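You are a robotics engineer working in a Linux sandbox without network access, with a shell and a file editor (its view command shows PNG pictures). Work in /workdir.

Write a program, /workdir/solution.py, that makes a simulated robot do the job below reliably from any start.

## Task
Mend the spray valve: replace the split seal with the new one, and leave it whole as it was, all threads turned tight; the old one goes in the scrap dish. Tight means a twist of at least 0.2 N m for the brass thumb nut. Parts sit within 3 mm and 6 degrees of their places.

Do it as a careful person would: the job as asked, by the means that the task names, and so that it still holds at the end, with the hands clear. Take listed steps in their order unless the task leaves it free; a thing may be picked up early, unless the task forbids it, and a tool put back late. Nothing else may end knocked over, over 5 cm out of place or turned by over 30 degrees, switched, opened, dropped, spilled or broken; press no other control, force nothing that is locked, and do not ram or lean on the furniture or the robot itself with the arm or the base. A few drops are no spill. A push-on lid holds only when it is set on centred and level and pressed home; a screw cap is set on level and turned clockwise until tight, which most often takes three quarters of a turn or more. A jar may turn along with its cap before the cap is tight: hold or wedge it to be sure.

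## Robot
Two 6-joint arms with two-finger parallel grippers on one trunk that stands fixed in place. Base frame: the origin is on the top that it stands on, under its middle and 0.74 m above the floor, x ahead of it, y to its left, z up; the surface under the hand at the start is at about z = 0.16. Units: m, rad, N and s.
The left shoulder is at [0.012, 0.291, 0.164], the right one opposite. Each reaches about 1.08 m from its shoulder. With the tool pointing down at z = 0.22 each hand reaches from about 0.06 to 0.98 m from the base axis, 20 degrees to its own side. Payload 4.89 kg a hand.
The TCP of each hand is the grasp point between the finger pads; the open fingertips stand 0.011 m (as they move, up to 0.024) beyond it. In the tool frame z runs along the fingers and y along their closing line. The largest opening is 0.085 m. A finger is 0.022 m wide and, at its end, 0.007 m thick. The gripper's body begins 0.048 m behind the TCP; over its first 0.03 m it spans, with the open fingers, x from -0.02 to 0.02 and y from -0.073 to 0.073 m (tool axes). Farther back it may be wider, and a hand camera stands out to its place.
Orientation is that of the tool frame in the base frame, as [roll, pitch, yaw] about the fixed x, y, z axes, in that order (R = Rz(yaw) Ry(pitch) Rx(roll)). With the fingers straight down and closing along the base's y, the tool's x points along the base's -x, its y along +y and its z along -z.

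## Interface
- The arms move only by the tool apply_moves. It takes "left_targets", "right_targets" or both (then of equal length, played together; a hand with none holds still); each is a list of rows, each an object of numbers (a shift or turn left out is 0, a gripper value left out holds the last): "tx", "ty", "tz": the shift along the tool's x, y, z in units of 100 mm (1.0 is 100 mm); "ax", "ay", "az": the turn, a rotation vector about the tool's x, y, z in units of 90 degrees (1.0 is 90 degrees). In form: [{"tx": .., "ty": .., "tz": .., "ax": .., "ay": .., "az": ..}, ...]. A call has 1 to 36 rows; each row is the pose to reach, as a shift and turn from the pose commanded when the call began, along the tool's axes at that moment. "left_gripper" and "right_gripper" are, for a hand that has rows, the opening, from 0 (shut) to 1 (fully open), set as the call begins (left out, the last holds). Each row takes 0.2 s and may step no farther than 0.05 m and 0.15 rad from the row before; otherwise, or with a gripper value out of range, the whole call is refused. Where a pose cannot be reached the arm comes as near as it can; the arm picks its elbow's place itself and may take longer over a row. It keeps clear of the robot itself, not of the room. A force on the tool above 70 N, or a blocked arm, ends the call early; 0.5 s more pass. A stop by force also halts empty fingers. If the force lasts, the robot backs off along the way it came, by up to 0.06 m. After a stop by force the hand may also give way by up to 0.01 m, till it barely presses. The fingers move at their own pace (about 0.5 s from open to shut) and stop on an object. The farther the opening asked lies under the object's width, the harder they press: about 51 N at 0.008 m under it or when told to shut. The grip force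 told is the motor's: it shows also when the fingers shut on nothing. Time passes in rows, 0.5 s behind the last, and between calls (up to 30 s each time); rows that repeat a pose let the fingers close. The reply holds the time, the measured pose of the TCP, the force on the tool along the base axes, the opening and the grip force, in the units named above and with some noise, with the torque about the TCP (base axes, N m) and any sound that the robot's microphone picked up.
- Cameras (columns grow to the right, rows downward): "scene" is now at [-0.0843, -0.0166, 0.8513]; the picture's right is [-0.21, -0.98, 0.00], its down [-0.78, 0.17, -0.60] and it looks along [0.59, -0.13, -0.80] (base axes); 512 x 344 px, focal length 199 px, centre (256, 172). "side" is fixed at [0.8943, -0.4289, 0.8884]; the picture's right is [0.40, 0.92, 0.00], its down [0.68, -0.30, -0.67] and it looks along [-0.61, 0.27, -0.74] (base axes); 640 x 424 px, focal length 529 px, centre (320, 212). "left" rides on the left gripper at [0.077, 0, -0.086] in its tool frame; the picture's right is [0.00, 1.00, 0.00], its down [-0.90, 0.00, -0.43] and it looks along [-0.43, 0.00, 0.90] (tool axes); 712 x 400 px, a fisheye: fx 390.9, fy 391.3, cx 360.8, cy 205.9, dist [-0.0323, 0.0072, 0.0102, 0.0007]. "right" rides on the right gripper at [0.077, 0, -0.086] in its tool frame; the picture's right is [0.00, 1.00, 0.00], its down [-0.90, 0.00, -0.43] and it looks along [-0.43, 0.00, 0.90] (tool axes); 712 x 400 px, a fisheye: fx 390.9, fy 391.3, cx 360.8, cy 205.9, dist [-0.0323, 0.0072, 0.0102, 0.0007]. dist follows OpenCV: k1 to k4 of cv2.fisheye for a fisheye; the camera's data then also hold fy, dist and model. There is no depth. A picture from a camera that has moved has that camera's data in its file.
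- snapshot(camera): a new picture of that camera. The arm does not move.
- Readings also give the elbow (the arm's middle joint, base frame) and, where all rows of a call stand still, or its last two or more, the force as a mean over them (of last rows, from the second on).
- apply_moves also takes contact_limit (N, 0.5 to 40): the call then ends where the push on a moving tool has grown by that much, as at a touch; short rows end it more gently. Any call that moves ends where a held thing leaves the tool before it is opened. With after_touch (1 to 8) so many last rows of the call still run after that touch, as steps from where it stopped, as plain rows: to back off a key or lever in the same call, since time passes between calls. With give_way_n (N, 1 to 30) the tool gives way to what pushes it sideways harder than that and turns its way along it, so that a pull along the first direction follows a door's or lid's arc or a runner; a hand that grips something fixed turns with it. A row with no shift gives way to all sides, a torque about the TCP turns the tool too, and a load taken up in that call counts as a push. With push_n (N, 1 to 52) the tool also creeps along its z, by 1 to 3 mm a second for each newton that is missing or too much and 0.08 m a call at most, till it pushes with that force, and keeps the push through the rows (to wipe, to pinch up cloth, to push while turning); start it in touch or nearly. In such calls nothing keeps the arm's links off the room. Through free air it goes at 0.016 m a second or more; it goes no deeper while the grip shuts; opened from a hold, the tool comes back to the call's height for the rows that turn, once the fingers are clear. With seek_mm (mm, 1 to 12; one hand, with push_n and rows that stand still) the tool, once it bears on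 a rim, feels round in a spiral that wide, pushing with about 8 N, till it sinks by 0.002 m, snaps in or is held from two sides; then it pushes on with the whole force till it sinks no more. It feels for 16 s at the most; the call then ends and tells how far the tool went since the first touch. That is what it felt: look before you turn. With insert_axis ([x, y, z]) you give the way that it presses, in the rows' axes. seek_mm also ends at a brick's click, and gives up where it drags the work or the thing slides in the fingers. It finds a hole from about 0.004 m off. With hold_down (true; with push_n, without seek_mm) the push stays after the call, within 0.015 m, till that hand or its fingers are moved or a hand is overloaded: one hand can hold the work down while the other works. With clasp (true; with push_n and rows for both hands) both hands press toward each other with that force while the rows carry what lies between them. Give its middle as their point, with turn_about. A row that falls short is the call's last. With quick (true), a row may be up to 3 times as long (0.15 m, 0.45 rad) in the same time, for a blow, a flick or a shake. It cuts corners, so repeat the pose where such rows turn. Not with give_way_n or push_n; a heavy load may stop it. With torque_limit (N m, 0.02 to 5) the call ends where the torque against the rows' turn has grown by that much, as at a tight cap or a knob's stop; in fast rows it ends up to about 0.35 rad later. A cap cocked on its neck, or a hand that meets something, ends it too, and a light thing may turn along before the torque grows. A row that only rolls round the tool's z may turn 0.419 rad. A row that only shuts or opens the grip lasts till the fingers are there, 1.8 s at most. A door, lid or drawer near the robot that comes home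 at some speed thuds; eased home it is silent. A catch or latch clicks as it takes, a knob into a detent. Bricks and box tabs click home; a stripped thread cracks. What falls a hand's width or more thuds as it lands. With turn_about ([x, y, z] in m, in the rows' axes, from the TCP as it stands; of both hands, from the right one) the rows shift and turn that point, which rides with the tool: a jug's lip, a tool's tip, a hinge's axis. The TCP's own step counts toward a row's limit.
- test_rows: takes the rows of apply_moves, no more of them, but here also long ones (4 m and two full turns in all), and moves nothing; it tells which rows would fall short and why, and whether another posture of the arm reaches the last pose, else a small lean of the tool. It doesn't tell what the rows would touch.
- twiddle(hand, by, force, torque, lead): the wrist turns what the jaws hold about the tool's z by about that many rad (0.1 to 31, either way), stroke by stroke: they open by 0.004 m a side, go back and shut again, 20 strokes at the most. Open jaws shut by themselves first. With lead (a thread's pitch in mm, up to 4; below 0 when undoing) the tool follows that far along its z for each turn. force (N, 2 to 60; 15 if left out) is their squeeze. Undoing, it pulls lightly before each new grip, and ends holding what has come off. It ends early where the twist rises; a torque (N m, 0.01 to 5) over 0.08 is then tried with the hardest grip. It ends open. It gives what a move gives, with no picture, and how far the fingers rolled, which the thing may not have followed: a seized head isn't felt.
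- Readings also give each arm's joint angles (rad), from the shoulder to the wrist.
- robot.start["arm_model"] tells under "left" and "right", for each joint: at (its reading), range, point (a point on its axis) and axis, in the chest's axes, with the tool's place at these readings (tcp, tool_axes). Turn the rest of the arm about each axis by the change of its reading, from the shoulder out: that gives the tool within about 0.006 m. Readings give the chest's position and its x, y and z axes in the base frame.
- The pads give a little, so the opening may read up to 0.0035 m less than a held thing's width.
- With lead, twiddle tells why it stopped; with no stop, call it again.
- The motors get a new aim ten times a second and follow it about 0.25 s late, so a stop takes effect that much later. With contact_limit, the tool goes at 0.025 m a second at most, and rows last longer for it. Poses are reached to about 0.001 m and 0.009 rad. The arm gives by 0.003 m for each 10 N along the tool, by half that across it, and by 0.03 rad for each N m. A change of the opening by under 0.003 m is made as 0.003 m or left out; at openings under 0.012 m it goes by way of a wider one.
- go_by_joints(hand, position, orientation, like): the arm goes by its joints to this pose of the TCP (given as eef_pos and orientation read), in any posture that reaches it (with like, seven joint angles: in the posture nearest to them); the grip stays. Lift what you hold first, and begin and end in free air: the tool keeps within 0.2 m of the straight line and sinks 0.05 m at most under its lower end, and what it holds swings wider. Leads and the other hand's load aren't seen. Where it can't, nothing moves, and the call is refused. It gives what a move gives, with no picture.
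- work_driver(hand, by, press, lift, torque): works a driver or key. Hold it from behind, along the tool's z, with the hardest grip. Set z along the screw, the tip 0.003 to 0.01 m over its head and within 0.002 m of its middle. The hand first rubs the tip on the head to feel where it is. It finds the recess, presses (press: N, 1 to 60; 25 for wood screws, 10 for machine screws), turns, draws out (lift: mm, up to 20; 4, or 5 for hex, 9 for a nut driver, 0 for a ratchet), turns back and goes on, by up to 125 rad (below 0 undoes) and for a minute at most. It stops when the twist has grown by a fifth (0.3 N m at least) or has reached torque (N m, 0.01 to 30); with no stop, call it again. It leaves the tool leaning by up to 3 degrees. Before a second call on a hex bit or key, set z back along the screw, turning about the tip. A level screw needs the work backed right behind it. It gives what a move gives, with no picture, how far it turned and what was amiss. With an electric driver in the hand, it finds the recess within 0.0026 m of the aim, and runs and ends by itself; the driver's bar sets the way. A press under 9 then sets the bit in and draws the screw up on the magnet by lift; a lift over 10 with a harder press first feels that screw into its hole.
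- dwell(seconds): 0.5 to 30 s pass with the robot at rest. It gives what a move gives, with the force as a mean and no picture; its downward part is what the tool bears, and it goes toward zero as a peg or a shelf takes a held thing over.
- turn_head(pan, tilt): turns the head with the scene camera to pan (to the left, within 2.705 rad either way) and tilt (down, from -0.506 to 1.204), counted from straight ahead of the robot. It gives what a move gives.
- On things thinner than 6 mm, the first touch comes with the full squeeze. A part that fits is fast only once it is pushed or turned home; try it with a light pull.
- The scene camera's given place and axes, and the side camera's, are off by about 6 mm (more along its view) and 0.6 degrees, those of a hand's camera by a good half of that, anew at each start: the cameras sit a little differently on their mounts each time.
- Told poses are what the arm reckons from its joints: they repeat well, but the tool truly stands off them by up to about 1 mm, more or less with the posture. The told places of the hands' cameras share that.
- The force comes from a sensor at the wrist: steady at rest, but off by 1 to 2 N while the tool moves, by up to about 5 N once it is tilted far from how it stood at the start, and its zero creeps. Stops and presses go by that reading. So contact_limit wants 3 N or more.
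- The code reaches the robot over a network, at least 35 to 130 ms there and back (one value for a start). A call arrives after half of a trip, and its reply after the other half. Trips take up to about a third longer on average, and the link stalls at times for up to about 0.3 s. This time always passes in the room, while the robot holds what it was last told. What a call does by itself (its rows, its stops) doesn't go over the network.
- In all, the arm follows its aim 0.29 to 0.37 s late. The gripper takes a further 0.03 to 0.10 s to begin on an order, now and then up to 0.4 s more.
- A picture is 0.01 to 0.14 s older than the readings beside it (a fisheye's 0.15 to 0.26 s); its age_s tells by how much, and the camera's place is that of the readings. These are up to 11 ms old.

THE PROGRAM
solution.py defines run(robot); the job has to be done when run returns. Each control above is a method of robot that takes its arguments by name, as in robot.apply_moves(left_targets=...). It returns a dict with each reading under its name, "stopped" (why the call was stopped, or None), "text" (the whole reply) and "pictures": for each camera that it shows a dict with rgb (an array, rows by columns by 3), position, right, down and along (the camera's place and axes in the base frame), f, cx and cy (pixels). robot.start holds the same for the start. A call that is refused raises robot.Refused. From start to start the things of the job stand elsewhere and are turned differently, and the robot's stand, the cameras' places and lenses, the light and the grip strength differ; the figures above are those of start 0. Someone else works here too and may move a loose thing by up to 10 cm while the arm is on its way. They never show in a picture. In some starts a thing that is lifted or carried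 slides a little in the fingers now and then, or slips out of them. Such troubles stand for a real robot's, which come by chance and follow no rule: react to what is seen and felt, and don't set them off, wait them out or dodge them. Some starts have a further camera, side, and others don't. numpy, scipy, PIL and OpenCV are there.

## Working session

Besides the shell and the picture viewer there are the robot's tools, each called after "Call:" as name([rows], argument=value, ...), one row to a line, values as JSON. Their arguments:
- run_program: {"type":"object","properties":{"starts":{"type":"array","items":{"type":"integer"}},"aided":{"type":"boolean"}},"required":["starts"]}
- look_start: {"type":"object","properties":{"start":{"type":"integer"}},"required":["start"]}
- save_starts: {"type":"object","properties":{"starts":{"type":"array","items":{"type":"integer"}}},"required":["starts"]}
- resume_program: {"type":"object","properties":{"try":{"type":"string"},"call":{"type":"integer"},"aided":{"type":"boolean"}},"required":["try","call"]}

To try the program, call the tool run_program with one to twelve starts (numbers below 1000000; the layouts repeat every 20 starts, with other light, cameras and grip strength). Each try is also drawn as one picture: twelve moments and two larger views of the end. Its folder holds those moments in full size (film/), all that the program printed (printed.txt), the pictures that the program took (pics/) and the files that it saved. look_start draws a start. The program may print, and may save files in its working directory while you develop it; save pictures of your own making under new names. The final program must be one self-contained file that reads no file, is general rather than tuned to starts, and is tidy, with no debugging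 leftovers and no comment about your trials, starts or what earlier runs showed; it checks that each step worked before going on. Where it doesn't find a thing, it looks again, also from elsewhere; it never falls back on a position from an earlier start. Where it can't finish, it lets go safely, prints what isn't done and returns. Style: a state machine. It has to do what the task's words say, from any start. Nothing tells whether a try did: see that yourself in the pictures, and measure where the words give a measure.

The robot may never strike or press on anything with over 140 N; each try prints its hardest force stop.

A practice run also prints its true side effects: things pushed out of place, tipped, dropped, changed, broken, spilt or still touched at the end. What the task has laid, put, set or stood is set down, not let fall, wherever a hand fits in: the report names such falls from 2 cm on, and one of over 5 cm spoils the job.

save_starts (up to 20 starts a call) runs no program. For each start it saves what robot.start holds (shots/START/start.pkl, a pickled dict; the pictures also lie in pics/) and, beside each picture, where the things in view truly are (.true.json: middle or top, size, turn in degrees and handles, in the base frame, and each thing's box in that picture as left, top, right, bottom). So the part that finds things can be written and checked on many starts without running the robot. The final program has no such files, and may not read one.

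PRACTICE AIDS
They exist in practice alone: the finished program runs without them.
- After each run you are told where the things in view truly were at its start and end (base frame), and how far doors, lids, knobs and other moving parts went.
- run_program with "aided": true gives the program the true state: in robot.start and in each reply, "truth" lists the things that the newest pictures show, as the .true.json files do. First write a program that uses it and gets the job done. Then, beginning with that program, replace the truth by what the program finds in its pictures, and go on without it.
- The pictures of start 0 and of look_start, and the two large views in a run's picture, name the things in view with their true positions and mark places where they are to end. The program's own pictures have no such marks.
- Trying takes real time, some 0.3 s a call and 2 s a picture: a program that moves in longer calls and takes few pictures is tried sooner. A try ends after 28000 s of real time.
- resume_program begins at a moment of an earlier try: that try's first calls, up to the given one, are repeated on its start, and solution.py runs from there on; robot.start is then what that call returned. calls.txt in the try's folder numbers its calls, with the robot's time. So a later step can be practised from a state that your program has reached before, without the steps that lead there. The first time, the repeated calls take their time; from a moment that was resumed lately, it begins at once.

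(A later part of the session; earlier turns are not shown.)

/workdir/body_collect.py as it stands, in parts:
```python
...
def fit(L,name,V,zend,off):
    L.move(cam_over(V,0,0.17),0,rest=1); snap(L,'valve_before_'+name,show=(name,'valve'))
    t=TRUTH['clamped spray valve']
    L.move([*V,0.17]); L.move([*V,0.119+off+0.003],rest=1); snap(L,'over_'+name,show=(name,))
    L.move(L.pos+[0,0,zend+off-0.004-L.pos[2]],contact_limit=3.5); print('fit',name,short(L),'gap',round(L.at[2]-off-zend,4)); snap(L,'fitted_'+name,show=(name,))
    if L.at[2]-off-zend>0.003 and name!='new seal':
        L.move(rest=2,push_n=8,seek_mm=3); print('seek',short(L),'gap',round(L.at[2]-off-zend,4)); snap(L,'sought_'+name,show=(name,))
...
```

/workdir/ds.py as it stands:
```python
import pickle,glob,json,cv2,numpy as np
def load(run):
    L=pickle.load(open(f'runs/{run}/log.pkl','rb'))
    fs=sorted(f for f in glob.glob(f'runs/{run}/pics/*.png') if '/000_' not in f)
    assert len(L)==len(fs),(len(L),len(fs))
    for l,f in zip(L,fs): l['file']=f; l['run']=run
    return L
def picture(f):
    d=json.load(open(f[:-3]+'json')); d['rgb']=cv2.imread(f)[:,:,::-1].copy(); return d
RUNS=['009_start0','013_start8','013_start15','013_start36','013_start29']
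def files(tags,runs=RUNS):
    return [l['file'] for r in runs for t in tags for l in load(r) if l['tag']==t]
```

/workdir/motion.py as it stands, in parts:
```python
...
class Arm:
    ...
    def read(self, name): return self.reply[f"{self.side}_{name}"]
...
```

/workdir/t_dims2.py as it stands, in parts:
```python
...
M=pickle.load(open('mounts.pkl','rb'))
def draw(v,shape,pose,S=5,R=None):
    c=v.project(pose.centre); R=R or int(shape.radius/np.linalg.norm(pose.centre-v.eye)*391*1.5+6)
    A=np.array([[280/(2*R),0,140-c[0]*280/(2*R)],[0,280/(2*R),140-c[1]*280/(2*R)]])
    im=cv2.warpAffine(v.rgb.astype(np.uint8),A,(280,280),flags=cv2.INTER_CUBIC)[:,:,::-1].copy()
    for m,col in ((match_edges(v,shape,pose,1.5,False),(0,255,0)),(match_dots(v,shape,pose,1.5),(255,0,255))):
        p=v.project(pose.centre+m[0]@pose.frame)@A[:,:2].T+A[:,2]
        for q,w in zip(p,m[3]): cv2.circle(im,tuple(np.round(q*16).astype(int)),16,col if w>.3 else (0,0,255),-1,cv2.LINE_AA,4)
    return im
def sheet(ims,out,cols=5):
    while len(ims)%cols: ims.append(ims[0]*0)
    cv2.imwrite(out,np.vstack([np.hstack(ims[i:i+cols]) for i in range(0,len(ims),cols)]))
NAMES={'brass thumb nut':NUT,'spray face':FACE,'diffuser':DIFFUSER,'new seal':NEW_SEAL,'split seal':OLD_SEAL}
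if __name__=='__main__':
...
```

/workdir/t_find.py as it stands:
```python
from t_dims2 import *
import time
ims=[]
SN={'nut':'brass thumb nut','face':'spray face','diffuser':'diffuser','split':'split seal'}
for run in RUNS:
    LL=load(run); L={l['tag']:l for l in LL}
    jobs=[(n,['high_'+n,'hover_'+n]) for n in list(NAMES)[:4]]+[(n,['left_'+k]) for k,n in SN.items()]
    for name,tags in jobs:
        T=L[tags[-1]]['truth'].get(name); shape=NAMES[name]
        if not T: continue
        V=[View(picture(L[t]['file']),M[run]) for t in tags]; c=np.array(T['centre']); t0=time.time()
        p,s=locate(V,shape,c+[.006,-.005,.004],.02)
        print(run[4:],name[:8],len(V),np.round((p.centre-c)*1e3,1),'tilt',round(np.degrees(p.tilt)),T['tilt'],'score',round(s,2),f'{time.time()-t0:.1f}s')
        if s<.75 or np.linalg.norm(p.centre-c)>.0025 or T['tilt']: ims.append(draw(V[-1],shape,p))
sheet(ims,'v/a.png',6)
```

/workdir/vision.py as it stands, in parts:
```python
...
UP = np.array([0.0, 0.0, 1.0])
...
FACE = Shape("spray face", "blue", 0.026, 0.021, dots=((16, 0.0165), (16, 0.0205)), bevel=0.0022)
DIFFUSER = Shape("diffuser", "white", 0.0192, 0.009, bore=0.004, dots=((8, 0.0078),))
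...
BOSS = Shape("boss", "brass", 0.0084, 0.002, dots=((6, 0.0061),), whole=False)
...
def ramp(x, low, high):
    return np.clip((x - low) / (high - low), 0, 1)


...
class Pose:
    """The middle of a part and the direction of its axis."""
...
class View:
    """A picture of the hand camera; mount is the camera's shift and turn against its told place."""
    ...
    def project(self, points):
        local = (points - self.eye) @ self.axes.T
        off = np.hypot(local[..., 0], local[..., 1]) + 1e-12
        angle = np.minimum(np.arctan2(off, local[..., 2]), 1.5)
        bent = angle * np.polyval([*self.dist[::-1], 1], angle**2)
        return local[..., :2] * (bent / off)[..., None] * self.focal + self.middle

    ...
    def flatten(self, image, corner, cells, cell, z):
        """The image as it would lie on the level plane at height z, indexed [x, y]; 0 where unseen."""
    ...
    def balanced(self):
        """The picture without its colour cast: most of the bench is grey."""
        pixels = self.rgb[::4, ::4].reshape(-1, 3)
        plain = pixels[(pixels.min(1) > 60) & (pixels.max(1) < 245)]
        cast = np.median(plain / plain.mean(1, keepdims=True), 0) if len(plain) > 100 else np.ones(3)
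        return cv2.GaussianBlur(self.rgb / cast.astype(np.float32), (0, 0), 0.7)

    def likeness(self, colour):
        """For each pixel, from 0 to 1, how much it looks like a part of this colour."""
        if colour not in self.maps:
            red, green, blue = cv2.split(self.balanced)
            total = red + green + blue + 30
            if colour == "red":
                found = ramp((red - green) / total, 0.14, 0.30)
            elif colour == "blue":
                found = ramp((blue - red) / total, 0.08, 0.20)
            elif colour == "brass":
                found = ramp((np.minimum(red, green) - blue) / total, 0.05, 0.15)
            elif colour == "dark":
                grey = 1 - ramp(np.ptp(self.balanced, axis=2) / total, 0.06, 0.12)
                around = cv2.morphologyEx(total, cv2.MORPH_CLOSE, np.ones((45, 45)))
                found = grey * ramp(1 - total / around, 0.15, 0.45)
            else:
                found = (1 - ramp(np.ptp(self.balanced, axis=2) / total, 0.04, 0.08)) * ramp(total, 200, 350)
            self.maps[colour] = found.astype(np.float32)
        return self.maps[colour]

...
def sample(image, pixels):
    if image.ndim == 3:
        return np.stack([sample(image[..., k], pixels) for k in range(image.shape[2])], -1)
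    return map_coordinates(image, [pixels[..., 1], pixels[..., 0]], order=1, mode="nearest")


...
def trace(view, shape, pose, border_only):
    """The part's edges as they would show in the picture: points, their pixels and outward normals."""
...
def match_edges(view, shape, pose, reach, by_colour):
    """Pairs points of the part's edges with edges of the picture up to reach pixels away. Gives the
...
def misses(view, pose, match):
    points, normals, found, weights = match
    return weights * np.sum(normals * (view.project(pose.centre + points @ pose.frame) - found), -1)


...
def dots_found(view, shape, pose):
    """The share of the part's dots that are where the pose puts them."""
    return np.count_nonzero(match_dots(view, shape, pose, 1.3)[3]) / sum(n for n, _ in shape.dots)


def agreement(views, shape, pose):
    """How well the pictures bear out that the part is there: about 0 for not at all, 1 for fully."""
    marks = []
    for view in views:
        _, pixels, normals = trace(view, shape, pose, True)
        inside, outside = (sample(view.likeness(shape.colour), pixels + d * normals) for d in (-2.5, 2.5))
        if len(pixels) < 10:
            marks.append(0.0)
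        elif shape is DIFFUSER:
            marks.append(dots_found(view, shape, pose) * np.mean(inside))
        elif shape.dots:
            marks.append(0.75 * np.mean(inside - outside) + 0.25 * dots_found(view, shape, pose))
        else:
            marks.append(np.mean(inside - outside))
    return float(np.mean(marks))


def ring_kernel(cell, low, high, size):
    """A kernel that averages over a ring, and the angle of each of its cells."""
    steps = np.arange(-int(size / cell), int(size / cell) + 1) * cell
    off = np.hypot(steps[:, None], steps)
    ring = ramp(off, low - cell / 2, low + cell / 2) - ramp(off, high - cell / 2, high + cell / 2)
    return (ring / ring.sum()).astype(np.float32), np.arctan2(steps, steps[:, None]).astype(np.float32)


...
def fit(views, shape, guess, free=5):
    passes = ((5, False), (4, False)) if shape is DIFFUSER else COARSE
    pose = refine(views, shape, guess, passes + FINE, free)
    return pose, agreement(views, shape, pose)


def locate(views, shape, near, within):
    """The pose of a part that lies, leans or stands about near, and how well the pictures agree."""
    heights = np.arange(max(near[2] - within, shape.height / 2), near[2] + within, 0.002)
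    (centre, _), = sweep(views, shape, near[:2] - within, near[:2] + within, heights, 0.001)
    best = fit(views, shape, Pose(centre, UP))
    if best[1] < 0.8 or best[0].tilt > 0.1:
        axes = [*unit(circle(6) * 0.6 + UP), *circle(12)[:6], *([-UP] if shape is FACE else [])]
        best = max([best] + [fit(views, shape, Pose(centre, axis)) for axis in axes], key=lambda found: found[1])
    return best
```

View /workdir/v/a.png

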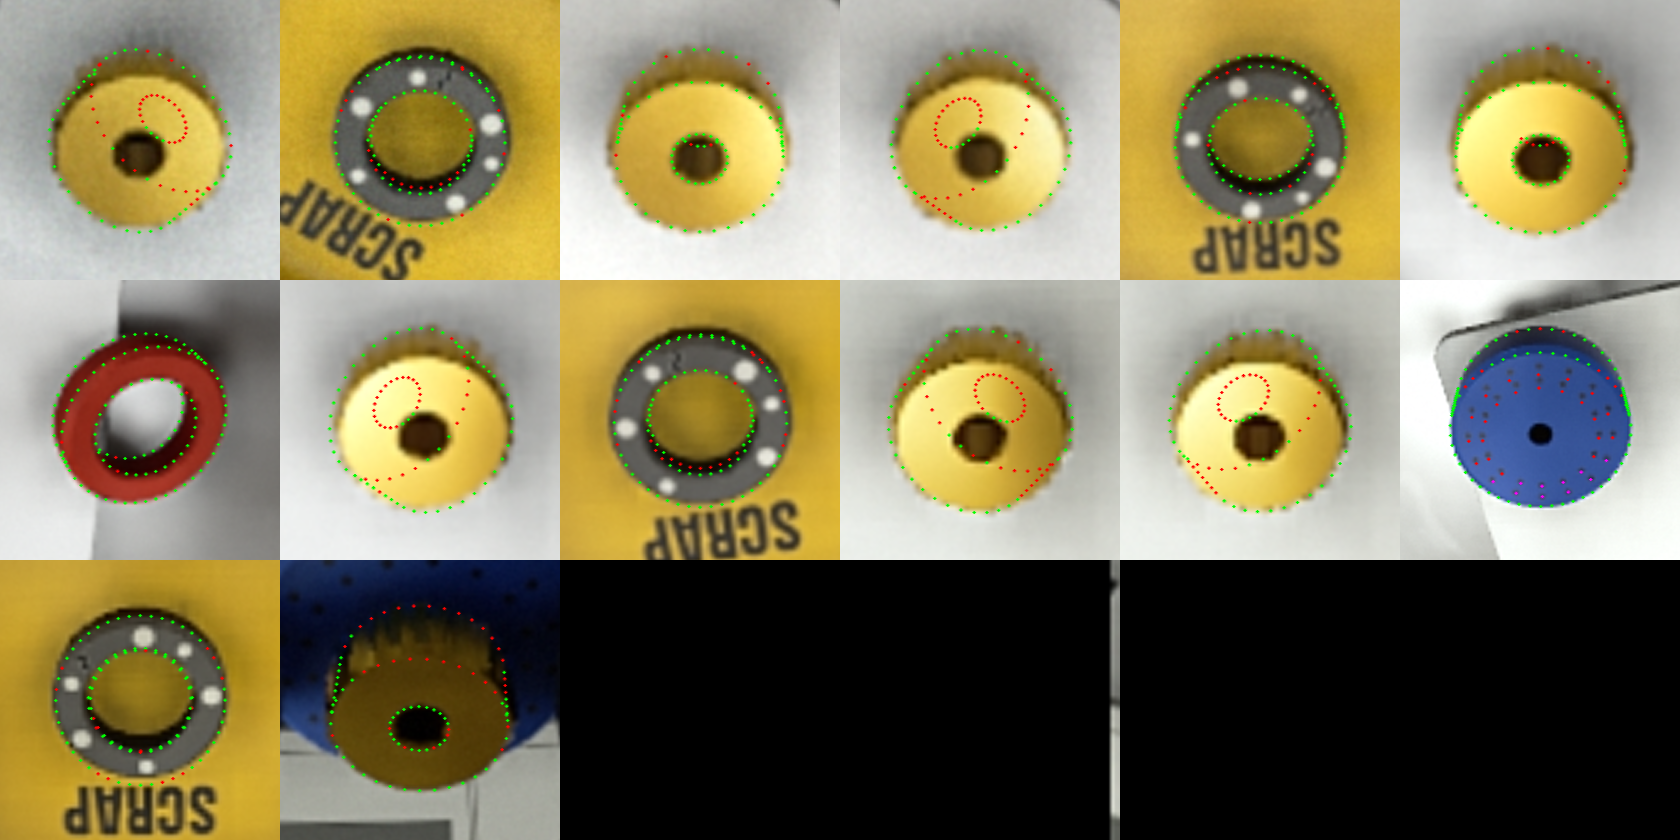

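```bash
cd /workdir; python3 - <<'E'
s=open('vision.py').read()
a=s.index('def agreement'); b=s.index('def ring_kernel')
s=s[:a]+'''def edges_found(view, shape, pose):
    """The share of the part's edges that are where the pose puts them."""
    match = match_edges(view, shape, pose, 2, False)
    return np.mean(ramp(match[3], 0, 0.5) * (abs(misses(view, pose, match)) < 1.3 * match[3]))


def agreement(views, shape, pose):
    """How well the pictures bear out that the part is there: about 0 for not at all, 1 for fully."""
    marks = []
    for view in views:
        _, pixels, normals = trace(view, shape, pose, True)
        if len(pixels) < 8:
            marks.append(0.0)
            continue
        inside, outside = (sample(view.likeness(shape.colour), pixels + d * normals) for d in (-2.5, 2.5))
        colour = np.mean(inside) if shape is DIFFUSER else np.mean(inside - outside)
        detail = edges_found(view, shape, pose)
        if shape.dots:
            share = 0.25 if shape is FACE else 0.8
            detail += share * (dots_found(view, shape, pose) - detail)
        marks.append(np.sqrt(max(colour, 0)) * detail)
    return float(np.mean(marks))


'''+s[b:]
s=s.replace('''                grey = 1 - ramp(np.ptp(self.balanced, axis=2) / total, 0.06, 0.12)
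                around = cv2.morphologyEx(total, cv2.MORPH_CLOSE, np.ones((45, 45)))
                found = grey * ramp(1 - total / around, 0.15, 0.45)
''','''                grey = 1 - ramp(np.ptp(self.balanced, axis=2), 25, 60)
                brightest = self.balanced.max(2)
                around = cv2.morphologyEx(brightest, cv2.MORPH_CLOSE, np.ones((45, 45)))
                found = cv2.morphologyEx(grey * ramp(1 - brightest / around, 0.1, 0.4), cv2.MORPH_CLOSE, np.ones((5, 5)))
''')
s=s.replace('if best[1] < 0.8 or best[0].tilt > 0.1:','if best[1] < 0.65 or best[0].tilt > 0.1:')
s=s.replace('key=lambda found: found[1])','key=lambda found: found[1] + 0.08 * (found[0].tilt < 0.1))')
open('vision.py','w').write(s)
E
python3 t_find.py | grep -v "spray fa\|diffuser"
```

```text
start0 brass th 2 [ 0.3 -0.1 -2.3] tilt 0 0 score 0.8 0.2s
start0 new seal 2 [ 0.1  0.6 -0.5] tilt 1 0 score 0.92 0.2s
start0 brass th 1 [ 0.6 -0.3 -1.5] tilt 11 0 score 0.5 0.9s
start0 split se 1 [-0.7  0.   0.3] tilt 1 0 score 0.88 0.1s
start8 brass th 2 [ 0.2 -1.3  0. ] tilt 1 0 score 0.76 0.1s
start8 new seal 2 [-0.2 -0.8 -0.8] tilt 1 0 score 0.94 0.2s
start8 brass th 1 [-0.1 -1.1 -0.3] tilt 2 0 score 0.64 0.9s
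start8 split se 1 [-0.2 -1.1  0.5] tilt 0 0 score 0.84 0.1s
start15 brass th 2 [0.4 0.7 0.5] tilt 0 0 score 0.69 0.1s
start15 new seal 2 [0.6 0.7 0. ] tilt 19 21 score 0.85 1.4s
start15 brass th 1 [0.6 0.6 1.3] tilt 0 0 score 0.66 0.9s
start15 split se 1 [-0.1  0.9  0. ] tilt 1 0 score 0.91 0.1s
start36 brass th 2 [ 0.4 -0.6 -0.1] tilt 1 0 score 0.56 1.5s
start36 new seal 2 [-0.1 -0.3 -1. ] tilt 1 0 score 0.97 0.1s
start36 brass th 1 [-1.  -0.2  3.2] tilt 2 0 score 0.68 0.9s
start36 split se 1 [ 0.2 -0.9  0.5] tilt 0 0 score 0.91 0.1s
start29 brass th 2 [ 0.  -0.3  0.3] tilt 1 0 score 0.53 1.8s
start29 new seal 2 [ 0.4 -0.2 -1. ] tilt 2 0 score 0.94 0.2s
start29 brass th 1 [-14. -25. -16.] tilt 0 0 score 0.0 0.2s
start29 split se 1 [ 21.   6. -12.] tilt 0 0 score 0.0 0.2s
```

```bash
cd /workdir; cat > t_hand.py <<'E'
from t_dims2 import *
from motion import tip
ims=[]
SN={'nut':'brass thumb nut','face':'spray face','diffuser':'diffuser','split':'split seal'}
OFF={'brass thumb nut':0.021,'spray face':0.0175,'diffuser':0.0205,'new seal':0.021,'split seal':.023}
for run in RUNS:
    LL=load(run)
    for name,shape in NAMES.items():
        out=[]
        for i,l in enumerate(LL):
            t=l['tag']; k=t.split('_')[-1]
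            if not t.startswith(('held','carry','valve_before','over_')) or SN.get(k,k)!=name or name not in l['truth']: continue
            c=np.array(l['truth'][name]['centre'])
            if np.linalg.norm(c-l['pos'])>.035 or name=='split seal': continue
            v=View(picture(l['file']),M[run])
            g=Pose(l['pos']-[0,0,OFF[name]],UP)
            p,s=fit([v],shape,g); q,s2=fit([v],shape,g,3)
            out.append(f"{np.round((q.centre-l['pos'])*1e3,1).tolist()} t{round(np.degrees(p.tilt))} s{s2:.2f} ({np.round((c-l['pos'])*1e3).astype(int).tolist()})".replace(', ',' '))
            if t.startswith('valve_before'): ims.append(draw(v,shape,q))
        if out: print(run[4:],name[:9],' | '.join(out))
sheet(ims,'v/a.png',6)
E
python3 t_hand.py
```

```text
start0 brass thu [-0.4 1.0 -20.1] t2 s0.52 ([-1 0 -21]) | [-0.4 1.2 -19.5] t1 s0.64 ([0 1 -20]) | [-0.4 1.4 -19.6] t1 s0.62 ([0 0 -21]) | [-1.6 0.9 -19.2] t2 s0.54 ([0 0 -20]) | [0.2 0.9 -20.6] t3 s0.50 ([0 0 -20])
start0 spray fac [0.7 0.6 -16.9] t0 s0.71 ([0 0 -17]) | [0.4 0.7 -16.0] t0 s0.72 ([0 0 -16]) | [0.3 0.6 -18.0] t0 s0.74 ([0 0 -18]) | [0.4 0.6 -17.9] t0 s0.72 ([0 0 -18]) | [0.5 0.9 -17.9] t0 s0.68 ([0 0 -18])
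start0 diffuser [0.5 0.7 -20.3] t2 s0.71 ([0 1 -20]) | [0.5 0.6 -20.7] t2 s0.88 ([1 0 -21]) | [0.1 1.0 -20.8] t1 s0.82 ([0 1 -21]) | [0.1 0.7 -20.6] t3 s0.77 ([0 0 -21]) | [-0.3 0.6 -20.2] t2 s0.77 ([0 0 -20])
start0 new seal [5.3 1.0 -29.7] t5 s0.33 ([0 0 -22]) | [3.9 0.4 -27.4] t4 s0.34 ([0 0 -23]) | [5.1 0.8 -28.6] t5 s0.31 ([0 1 -21])
start8 brass thu [-0.5 -0.6 -20.1] t1 s0.57 ([0 1 -21]) | [0.1 -0.6 -20.1] t1 s0.61 ([1 0 -21]) | [0.1 -0.7 -20.5] t2 s0.61 ([0 0 -22]) | [0.1 -0.5 -20.3] t1 s0.61 ([1 0 -21]) | [0.8 -0.8 -21.0] t2 s0.52 ([1 -1 -21])
start8 spray fac [0.2 -0.6 -16.7] t0 s0.67 ([1 0 -17]) | [0.1 -0.5 -16.6] t3 s0.61 ([0 0 -17]) | [-0.5 -0.4 -17.4] t0 s0.72 ([-1 0 -18]) | [-0.3 -0.4 -17.8] t0 s0.75 ([0 0 -18]) | [-0.4 -0.5 -17.7] t0 s0.69 ([-1 0 -18])
start8 diffuser [0.7 -0.2 -20.1] t3 s0.86 ([0 0 -20]) | [0.5 -0.4 -20.2] t3 s0.85 ([0 0 -20]) | [0.9 -0.5 -21.7] t2 s0.86 ([0 -1 -21]) | [0.6 -0.3 -21.6] t2 s0.82 ([0 1 -21]) | [0.3 -0.8 -20.9] t3 s0.81 ([1 0 -21])
start8 new seal [5.2 -7.1 -31.5] t7 s0.30 ([0 0 -21]) | [7.1 -0.1 -30.8] t7 s0.27 ([0 0 -21]) | [7.8 -0.5 -31.6] t12 s0.32 ([0 0 -22])
start15 brass thu [-0.3 0.7 -19.6] t0 s0.52 ([0 0 -20]) | [-0.2 0.7 -19.5] t0 s0.52 ([-1 0 -20]) | [0.6 0.3 -19.6] t0 s0.49 ([1 0 -21]) | [0.8 0.1 -19.8] t0 s0.49 ([0 0 -21]) | [0.8 0.6 -20.0] t4 s0.41 ([1 0 -20])
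start15 spray fac [-0.1 0.5 -17.0] t1 s0.71 ([0 0 -17]) | [0.3 1.2 -16.9] t0 s0.62 ([-1 0 -17]) | [0.7 0.8 -17.6] t0 s0.64 ([0 0 -17]) | [0.5 0.8 -17.4] t0 s0.71 ([0 0 -18]) | [0.5 0.9 -17.8] t2 s0.57 ([0 0 -18])
start15 diffuser [0.1 0.7 -19.3] t0 s0.76 ([0 0 -20]) | [0.4 1.0 -19.4] t1 s0.84 ([0 0 -20])
start36 brass thu [-0.9 -0.4 -18.5] t1 s0.60 ([0 0 -20]) | [-0.8 -0.1 -18.9] t0 s0.60 ([0 0 -20]) | [-0.9 0.1 -19.5] t1 s0.59 ([-1 0 -20]) | [-1.0 -0.2 -19.0] t2 s0.59 ([-1 0 -20]) | [-0.5 -0.4 -19.7] t1 s0.50 ([-1 1 -20])
start36 spray fac [1.0 -0.3 -16.8] t0 s0.79 ([0 0 -17]) | [1.2 -0.3 -16.7] t0 s0.71 ([1 1 -17]) | [0.3 -0.2 -17.6] t0 s0.72 ([0 0 -18]) | [0.1 -0.1 -17.0] t0 s0.75 ([0 1 -17]) | [0.2 0.1 -17.7] t0 s0.77 ([0 1 -18])
start36 diffuser [0.4 -0.4 -20.0] t1 s0.53 ([0 1 -20]) | [0.1 -0.0 -20.1] t0 s0.73 ([0 0 -21]) | [0.9 -0.2 -21.0] t1 s0.89 ([1 0 -21]) | [0.8 0.0 -20.7] t3 s0.71 ([0 1 -21]) | [0.3 -0.6 -20.6] t2 s0.46 ([0 0 -21])
start36 new seal [7.9 -0.2 -32.9] t6 s0.39 ([-1 1 -21]) | [6.9 -0.4 -29.9] t5 s0.33 ([0 0 -21]) | [6.9 -0.5 -29.8] t8 s0.35 ([0 0 -21])
start29 brass thu [-0.4 -0.0 -18.2] t2 s0.54 ([0 -1 -19]) | [-0.6 -0.2 -18.0] t3 s0.48 ([0 0 -19]) | [0.5 -0.1 -19.8] t3 s0.48 ([0 -1 -19])
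start29 spray fac [-0.3 -0.4 -18.2] t3 s0.51 ([0 0 -19]) | [-0.6 -0.1 -16.8] t2 s0.46 ([0 -1 -18]) | [-0.0 0.0 -17.2] t0 s0.59 ([0 0 -18]) | [-0.2 -0.3 -17.2] t0 s0.66 ([0 0 -18]) | [0.0 -0.3 -17.2] t0 s0.59 ([0 0 -17])
start29 diffuser [-0.8 -0.4 -22.8] t2 s0.82 ([-1 -1 -23]) | [-0.6 -0.2 -23.1] t1 s0.84 ([-1 -1 -23])
start29 new seal [2.7 -3.6 -24.1] t4 s0.41 ([0 -2 -21]) | [4.4 -0.0 -23.5] t4 s0.40 ([2 -1 -20]) | [5.4 -0.1 -25.1] t5 s0.32 ([1 0 -20])
```

View /workdir/v/a.png

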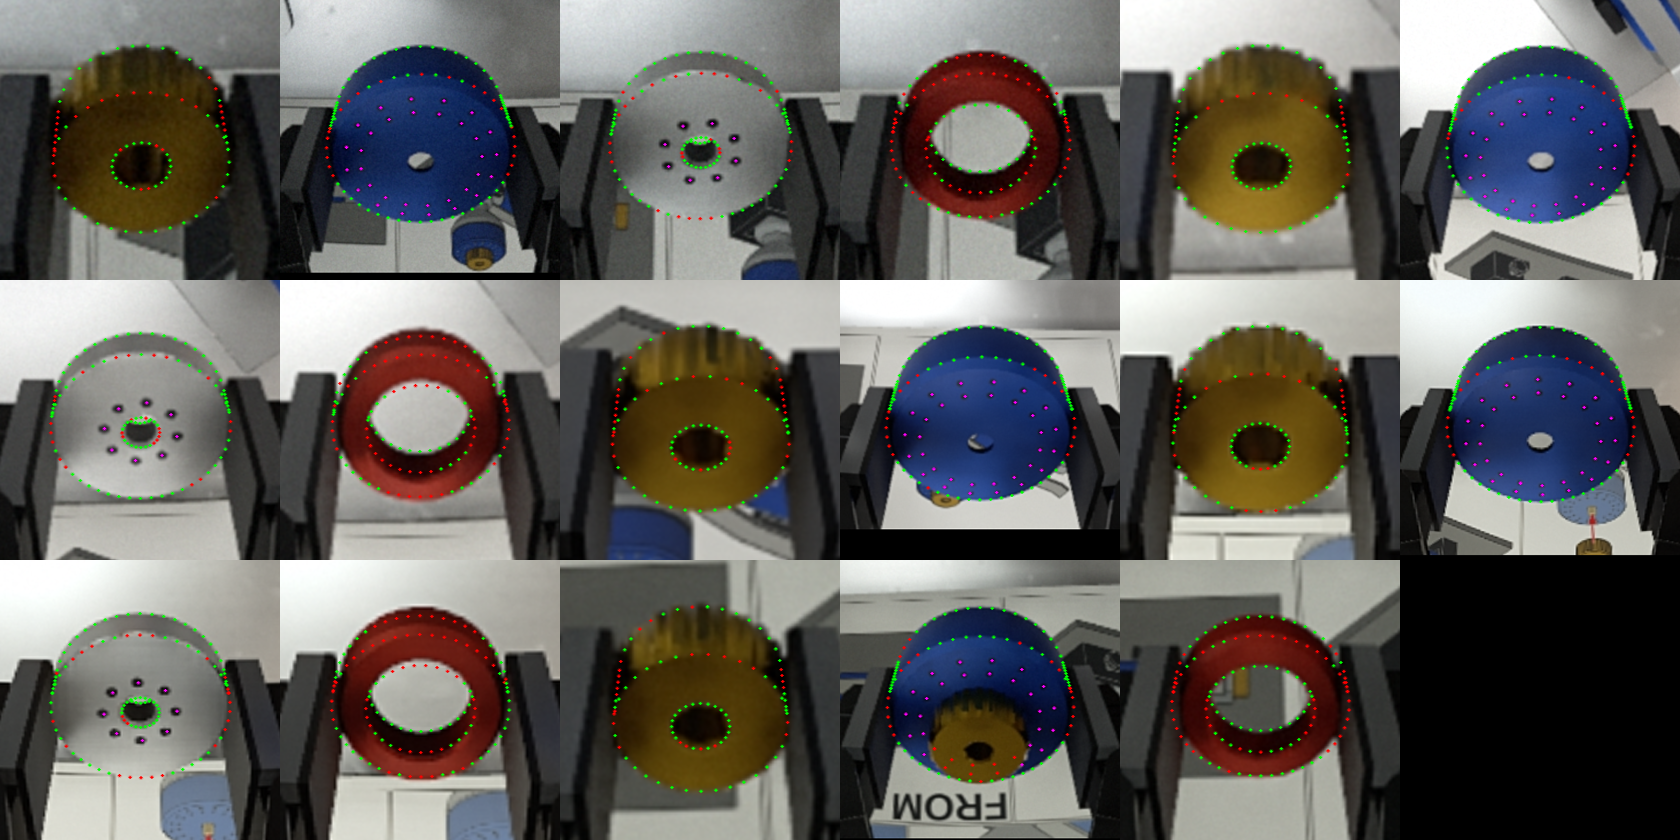

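```bash
cd /workdir; cat > t_roll.py <<'E'
from t_dims2 import *
for run in RUNS:
    L=[l for l in load(run) if l['tag']=='cal'][5:]
    c=np.array(L[-1]['truth']['spray face']['centre']); c[2]=.1005
    P=np.array([l['pos'] for l in L]); print(run,'told-mean',np.round((P-P.mean(0))*1e3,1).tolist())
    out=[];out2=[]
    for l in L:
        v=View(picture(l['file']),M[run]); p,s=fit([v],FACE,Pose(c,UP),3)
        R=Rotation.from_euler('xyz',l['ori']); out.append(np.round(R.inv().apply(p.centre-l['pos'])*1e3,2).tolist())
        out2.append(np.round((v.told_eye-l['pos'])@R.as_matrix()*1e3,1).tolist())
    print('   face in tool',out); print('   told cam in tool',out2)
E
python3 t_roll.py
```

```text
009_start0 told-mean [[0.0, 0.4, 0.2], [0.0, -0.0, 0.1], [-0.1, -0.0, 0.0], [-0.1, -0.0, -0.1], [0.0, -0.2, -0.3]]
   face in tool [[-0.38, -0.02, 44.88], [-0.07, 0.06, 45.23], [-0.39, -0.03, 44.93], [0.1, 0.04, 44.58], [-0.11, -0.18, 44.44]]
   told cam in tool [[77.6, 0.2, -86.3], [76.2, -0.1, -86.1], [76.5, 0.6, -86.4], [77.4, -0.1, -86.4], [76.5, -0.8, -86.4]]
013_start8 told-mean [[0.2, -0.1, 0.2], [0.1, -0.1, 0.1], [0.0, 0.2, -0.1], [-0.1, -0.1, -0.2], [-0.3, -0.1, -0.2]]
   face in tool [[-0.92, -0.55, 44.7], [0.12, 0.37, 45.04], [0.01, -1.25, 45.14], [-0.66, 0.4, 44.7], [0.47, 0.4, 44.49]]
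   told cam in tool [[76.5, -0.2, -86.4], [77.2, 0.1, -86.2], [76.9, -0.7, -86.2], [76.4, 0.2, -86.4], [77.5, 0.3, -86.3]]
013_start15 told-mean [[-0.1, 0.0, 0.1], [0.0, 0.0, 0.0], [0.0, 0.0, 0.0], [0.0, -0.1, -0.1], [0.0, -0.1, -0.2]]
   face in tool [[0.22, 0.79, 44.6], [-0.84, -0.4, 44.57], [-0.85, 0.54, 44.69], [0.69, 0.31, 44.38], [0.23, -0.61, 44.38]]
   told cam in tool [[77.4, 0.3, -86.2], [76.2, 0.0, -86.2], [76.8, 0.5, -86.1], [77.5, -0.3, -86.3], [76.6, -0.5, -86.2]]
013_start36 told-mean [[0.2, 0.1, 0.4], [0.1, 0.1, 0.2], [0.0, 0.1, 0.1], [-0.1, 0.1, -0.1], [-0.3, -0.2, -0.4]]
   face in tool [[-1.59, -0.63, 44.72], [1.11, -0.04, 44.52], [0.02, -1.46, 44.21], [-1.0, 0.71, 43.79], [0.93, 0.82, 43.5]]
   told cam in tool [[76.4, 0.5, -85.9], [77.1, -0.5, -86.1], [76.3, -0.4, -86.4], [76.9, 0.5, -86.4], [77.8, -0.4, -86.5]]
013_start29 told-mean [[0.0, 0.0, -0.0], [0.0, 0.0, -0.1], [0.0, 0.0, -0.2], [0.0, 0.0, 0.3], [0.0, -0.1, 0.2]]
   face in tool [[0.22, 0.09, 44.56], [-0.54, 0.09, 44.05], [-0.22, 0.5, 44.32], [0.4, -0.12, 45.13], [-0.42, -0.45, 44.65]]
   told cam in tool [[76.4, -0.4, -86.2], [77.4, 0.2, -86.3], [76.8, -0.6, -86.1], [76.6, 0.3, -85.9], [77.1, 0.2, -86.1]]
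```

```bash
cd /workdir; cat > t_roll2.py <<'E'
from t_dims2 import *
for run in RUNS:
    D=[]
    for l in load(run):
        if l['cam']!='left': continue
        p=json.load(open(l['file'][:-3]+'json')); R=Rotation.from_euler('xyz',l['ori'])
        A=np.array([p['right'],p['down'],p['along']])@R.as_matrix()
        D.append([*((np.array(p['position'])-l['pos']-R.apply([.0769,0,-.0862]))*1e3),*(Rotation.from_matrix(A).inv()*Rotation.from_matrix([[0,1,0],[-.9032,0,-.4293],[-.4293,0,.9032]])).as_rotvec()*1e3])
    D=np.array(D); print(run,np.round(D.mean(0),2),'sd',np.round(D.std(0),2)); print('    ',np.round(D[:12,:2],1).tolist())
E
python3 t_roll2.py; sed -n 1,40p runs/013_start36/calls.txt | cut -c1-200
```

```text
009_start0 [0.23 0.75 0.09 0.26 0.39 0.33] sd [0.15 0.16 0.16 0.9  0.66 0.65]
     [[0.3, 0.5], [0.3, 0.8], [0.3, 1.2], [0.3, 0.6], [-0.1, 1.0], [-0.0, 1.0], [0.3, 0.5], [0.0, 0.7], [0.1, 0.7], [0.4, 0.6], [0.1, 0.5], [0.0, 0.9]]
013_start8 [ 0.1  -0.52  0.07  0.55 -0.19 -0.99] sd [0.19 0.19 0.19 0.74 0.89 0.53]
     [[0.1, -0.7], [0.1, -0.4], [-0.1, -0.9], [-0.1, -0.5], [0.2, -0.4], [0.1, -0.3], [0.5, -0.7], [-0.0, -0.5], [-0.1, -0.3], [-0.0, -0.7], [-0.0, -0.6], [0.4, -0.5]]
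013_start15 [ 0.15  0.61  0.09  0.16 -1.96 -0.09] sd [0.17 0.19 0.16 0.67 0.59 0.62]
     [[-0.0, 0.5], [0.3, 0.8], [0.3, 0.5], [-0.1, 0.6], [-0.2, 0.5], [0.3, 0.6], [0.2, 0.5], [0.1, 0.5], [0.0, 0.7], [0.1, 0.5], [0.0, 0.6], [-0.1, 0.5]]
013_start36 [ 0.73 -0.2   0.09  0.8   0.08  0.05] sd [0.15 0.18 0.15 0.85 0.89 0.4 ]
     [[0.7, -0.0], [0.7, -0.2], [0.7, -0.2], [0.8, -0.6], [0.6, -0.2], [0.8, -0.5], [0.5, -0.0], [0.6, -0.3], [0.5, -0.2], [0.6, -0.4], [0.4, -0.3], [0.9, -0.1]]
013_start29 [-0.1  -0.5   0.09 -1.32 -1.17  1.04] sd [0.17 0.17 0.4  0.91 0.81 0.68]
     [[0.0, -0.4], [-0.4, -0.4], [-0.1, -0.3], [-0.1, -0.3], [-0.5, -0.5], [-0.3, -0.4], [-0.5, -0.9], [-0.3, -0.6], [-0.2, -0.5], [0.1, -0.6], [0.1, -0.4], [0.1, -0.2]]
1 1.2 s apply_moves
2 6.0 s apply_moves
3 10.0 s apply_moves
4 11.0 s apply_moves
5 13.8 s apply_moves
6 13.9 s snapshot
7 16.3 s apply_moves
8 16.4 s snapshot
9 16.6 s snapshot
10 18.6 s apply_moves
11 18.7 s snapshot
12 20.1 s apply_moves
13 20.2 s snapshot
14 23.2 s apply_moves
15 23.3 s snapshot
16 28.1 s apply_moves
17 28.2 s snapshot
18 29.8 s apply_moves
19 29.9 s snapshot
20 31.4 s apply_moves
21 31.5 s snapshot
22 33.9 s apply_moves
23 34.0 s snapshot
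24 35.8 s apply_moves
25 35.9 s snapshot
26 37.9 s apply_moves
27 38.0 s snapshot
28 39.8 s apply_moves
29 39.9 s snapshot
30 41.6 s apply_moves
31 42.9 s apply_moves
32 44.1 s apply_moves
33 47.7 s apply_moves
34 49.3 s apply_moves
35 52.9 s apply_moves
36 54.1 s apply_moves
37 57.8 s apply_moves
38 59.4 s apply_moves
39 63.1 s apply_moves
40 64.3 s apply_moves
```

```bash
cd /workdir; cat >> vision.py <<'E'


def clutter(views, low, high, cell):
    """For each cell of the bench, how much of an edge the pictures show there; 1 where none shows it."""
    cells = np.ceil((np.array(high) - low) / cell).astype(int)
    total, seen = np.full(cells, 0.2), np.full(cells, 0.2)
    for view in views:
        grey = np.log(view.balanced.min(2) + 20)
        sharp = abs(cv2.GaussianBlur(grey, (0, 0), 0.8) - cv2.GaussianBlur(grey, (0, 0), 2.0))
        edges = cv2.dilate(np.maximum(ramp(sharp, 0.004, 0.016), view.likeness("brass")), np.ones((3, 3)))
        above_fingers = np.zeros_like(edges)
        above_fingers[: int(view.middle[1] + 0.1 * view.focal[1])] = 1
        total += view.flatten(edges * above_fingers, low, cells, cell, 0.006)
        seen += view.flatten(above_fingers, low, cells, cell, 0.006)
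    return total / seen
E
cat > t_flat.py <<'E'
from t_dims2 import *
ims=[]
low,high,cell=np.array([.08,-.42]),np.array([.44,.34]),.002
for run in RUNS:
    LL=load(run); L=[l for l in LL if l['tag']=='overview']+[[l for l in LL if l['tag']=='cal'][i] for i in (4,5,6,7,8)]
    V=[View(picture(l['file']),M[run]) for l in L]; T={}
    for l in L: T.update(l['truth'])
    c=clutter(V,low,high,cell); k=cv2.filter2D(c,-1,ring_kernel(cell,-cell,.032,.034)[0])
    im=np.vstack([cv2.applyColorMap((np.clip(c,0,1)*255).astype(np.uint8),cv2.COLORMAP_BONE),cv2.applyColorMap((np.clip(k*6,0,1)*255).astype(np.uint8),cv2.COLORMAP_JET)])
    b=T['spares board']; a=np.radians(b['yaw']); R=np.array([[np.cos(a),-np.sin(a)],[np.sin(a),np.cos(a)]])
    P=np.array([(np.array(b['centre'][:2])+R@[i*.07,j*.08]-low)/cell for i,j in ((1,1),(1,-1),(-1,-1),(-1,1))])[:,::-1]
    cv2.polylines(im,[(P+[0,c.shape[0]]).astype(np.int32)],True,(255,255,255),1); ims.append(im)
    # handle
    ax=np.array(T['spray face']['centre'][:2]); an=np.radians(T['clamped spray valve']['yaw'])+np.pi
    d=np.array([np.cos(an),np.sin(an)]); out=[]
    for r in (.045,.07,.1,.125):
        zs=np.arange(.01,.12,.003); s=[np.mean([sample(v.likeness('blue'),v.project(np.array([[*(ax+r*d),z]])))[0] for v in V]) for z in zs]
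        out.append((r,round(float(np.average(zs,weights=np.array(s)**4)),3),round(float(max(s)),2)))
    print(run,out)
sheet(ims,'v/a.png',3)
ims=[]
for run in RUNS[:4]:
    L={l['tag']:l for l in load(run)}; c=np.array(L['on_face']['truth']['spray face']['centre']); c[2]=.0945
    for t in ('valve_split','held_diffuser','valve_before_new seal','held_split'):
        ims.append(draw(View(picture(L[t]['file']),M[run]),BOSS,Pose(c+[0,0,.0023],UP),R=75))
sheet(ims,'v/b.png',4)
E
python3 t_flat.py
```

```text
009_start0 [(0.045, 0.017, 0.53), (0.07, 0.016, 0.42), (0.1, 0.013, 0.58), (0.125, 0.049, 0.14)]
013_start8 [(0.045, 0.02, 1.0), (0.07, 0.019, 0.93), (0.1, 0.021, 0.91), (0.125, 0.013, 0.57)]
013_start15 [(0.045, 0.02, 0.57), (0.07, 0.022, 0.43), (0.1, 0.019, 0.57), (0.125, 0.018, 0.43)]
013_start36 [(0.045, 0.018, 0.99), (0.07, 0.018, 1.0), (0.1, 0.018, 1.0), (0.125, 0.012, 0.81)]
013_start29 [(0.045, 0.016, 0.57), (0.07, 0.019, 0.29), (0.1, 0.017, 0.43), (0.125, 0.021, 0.29)]
```

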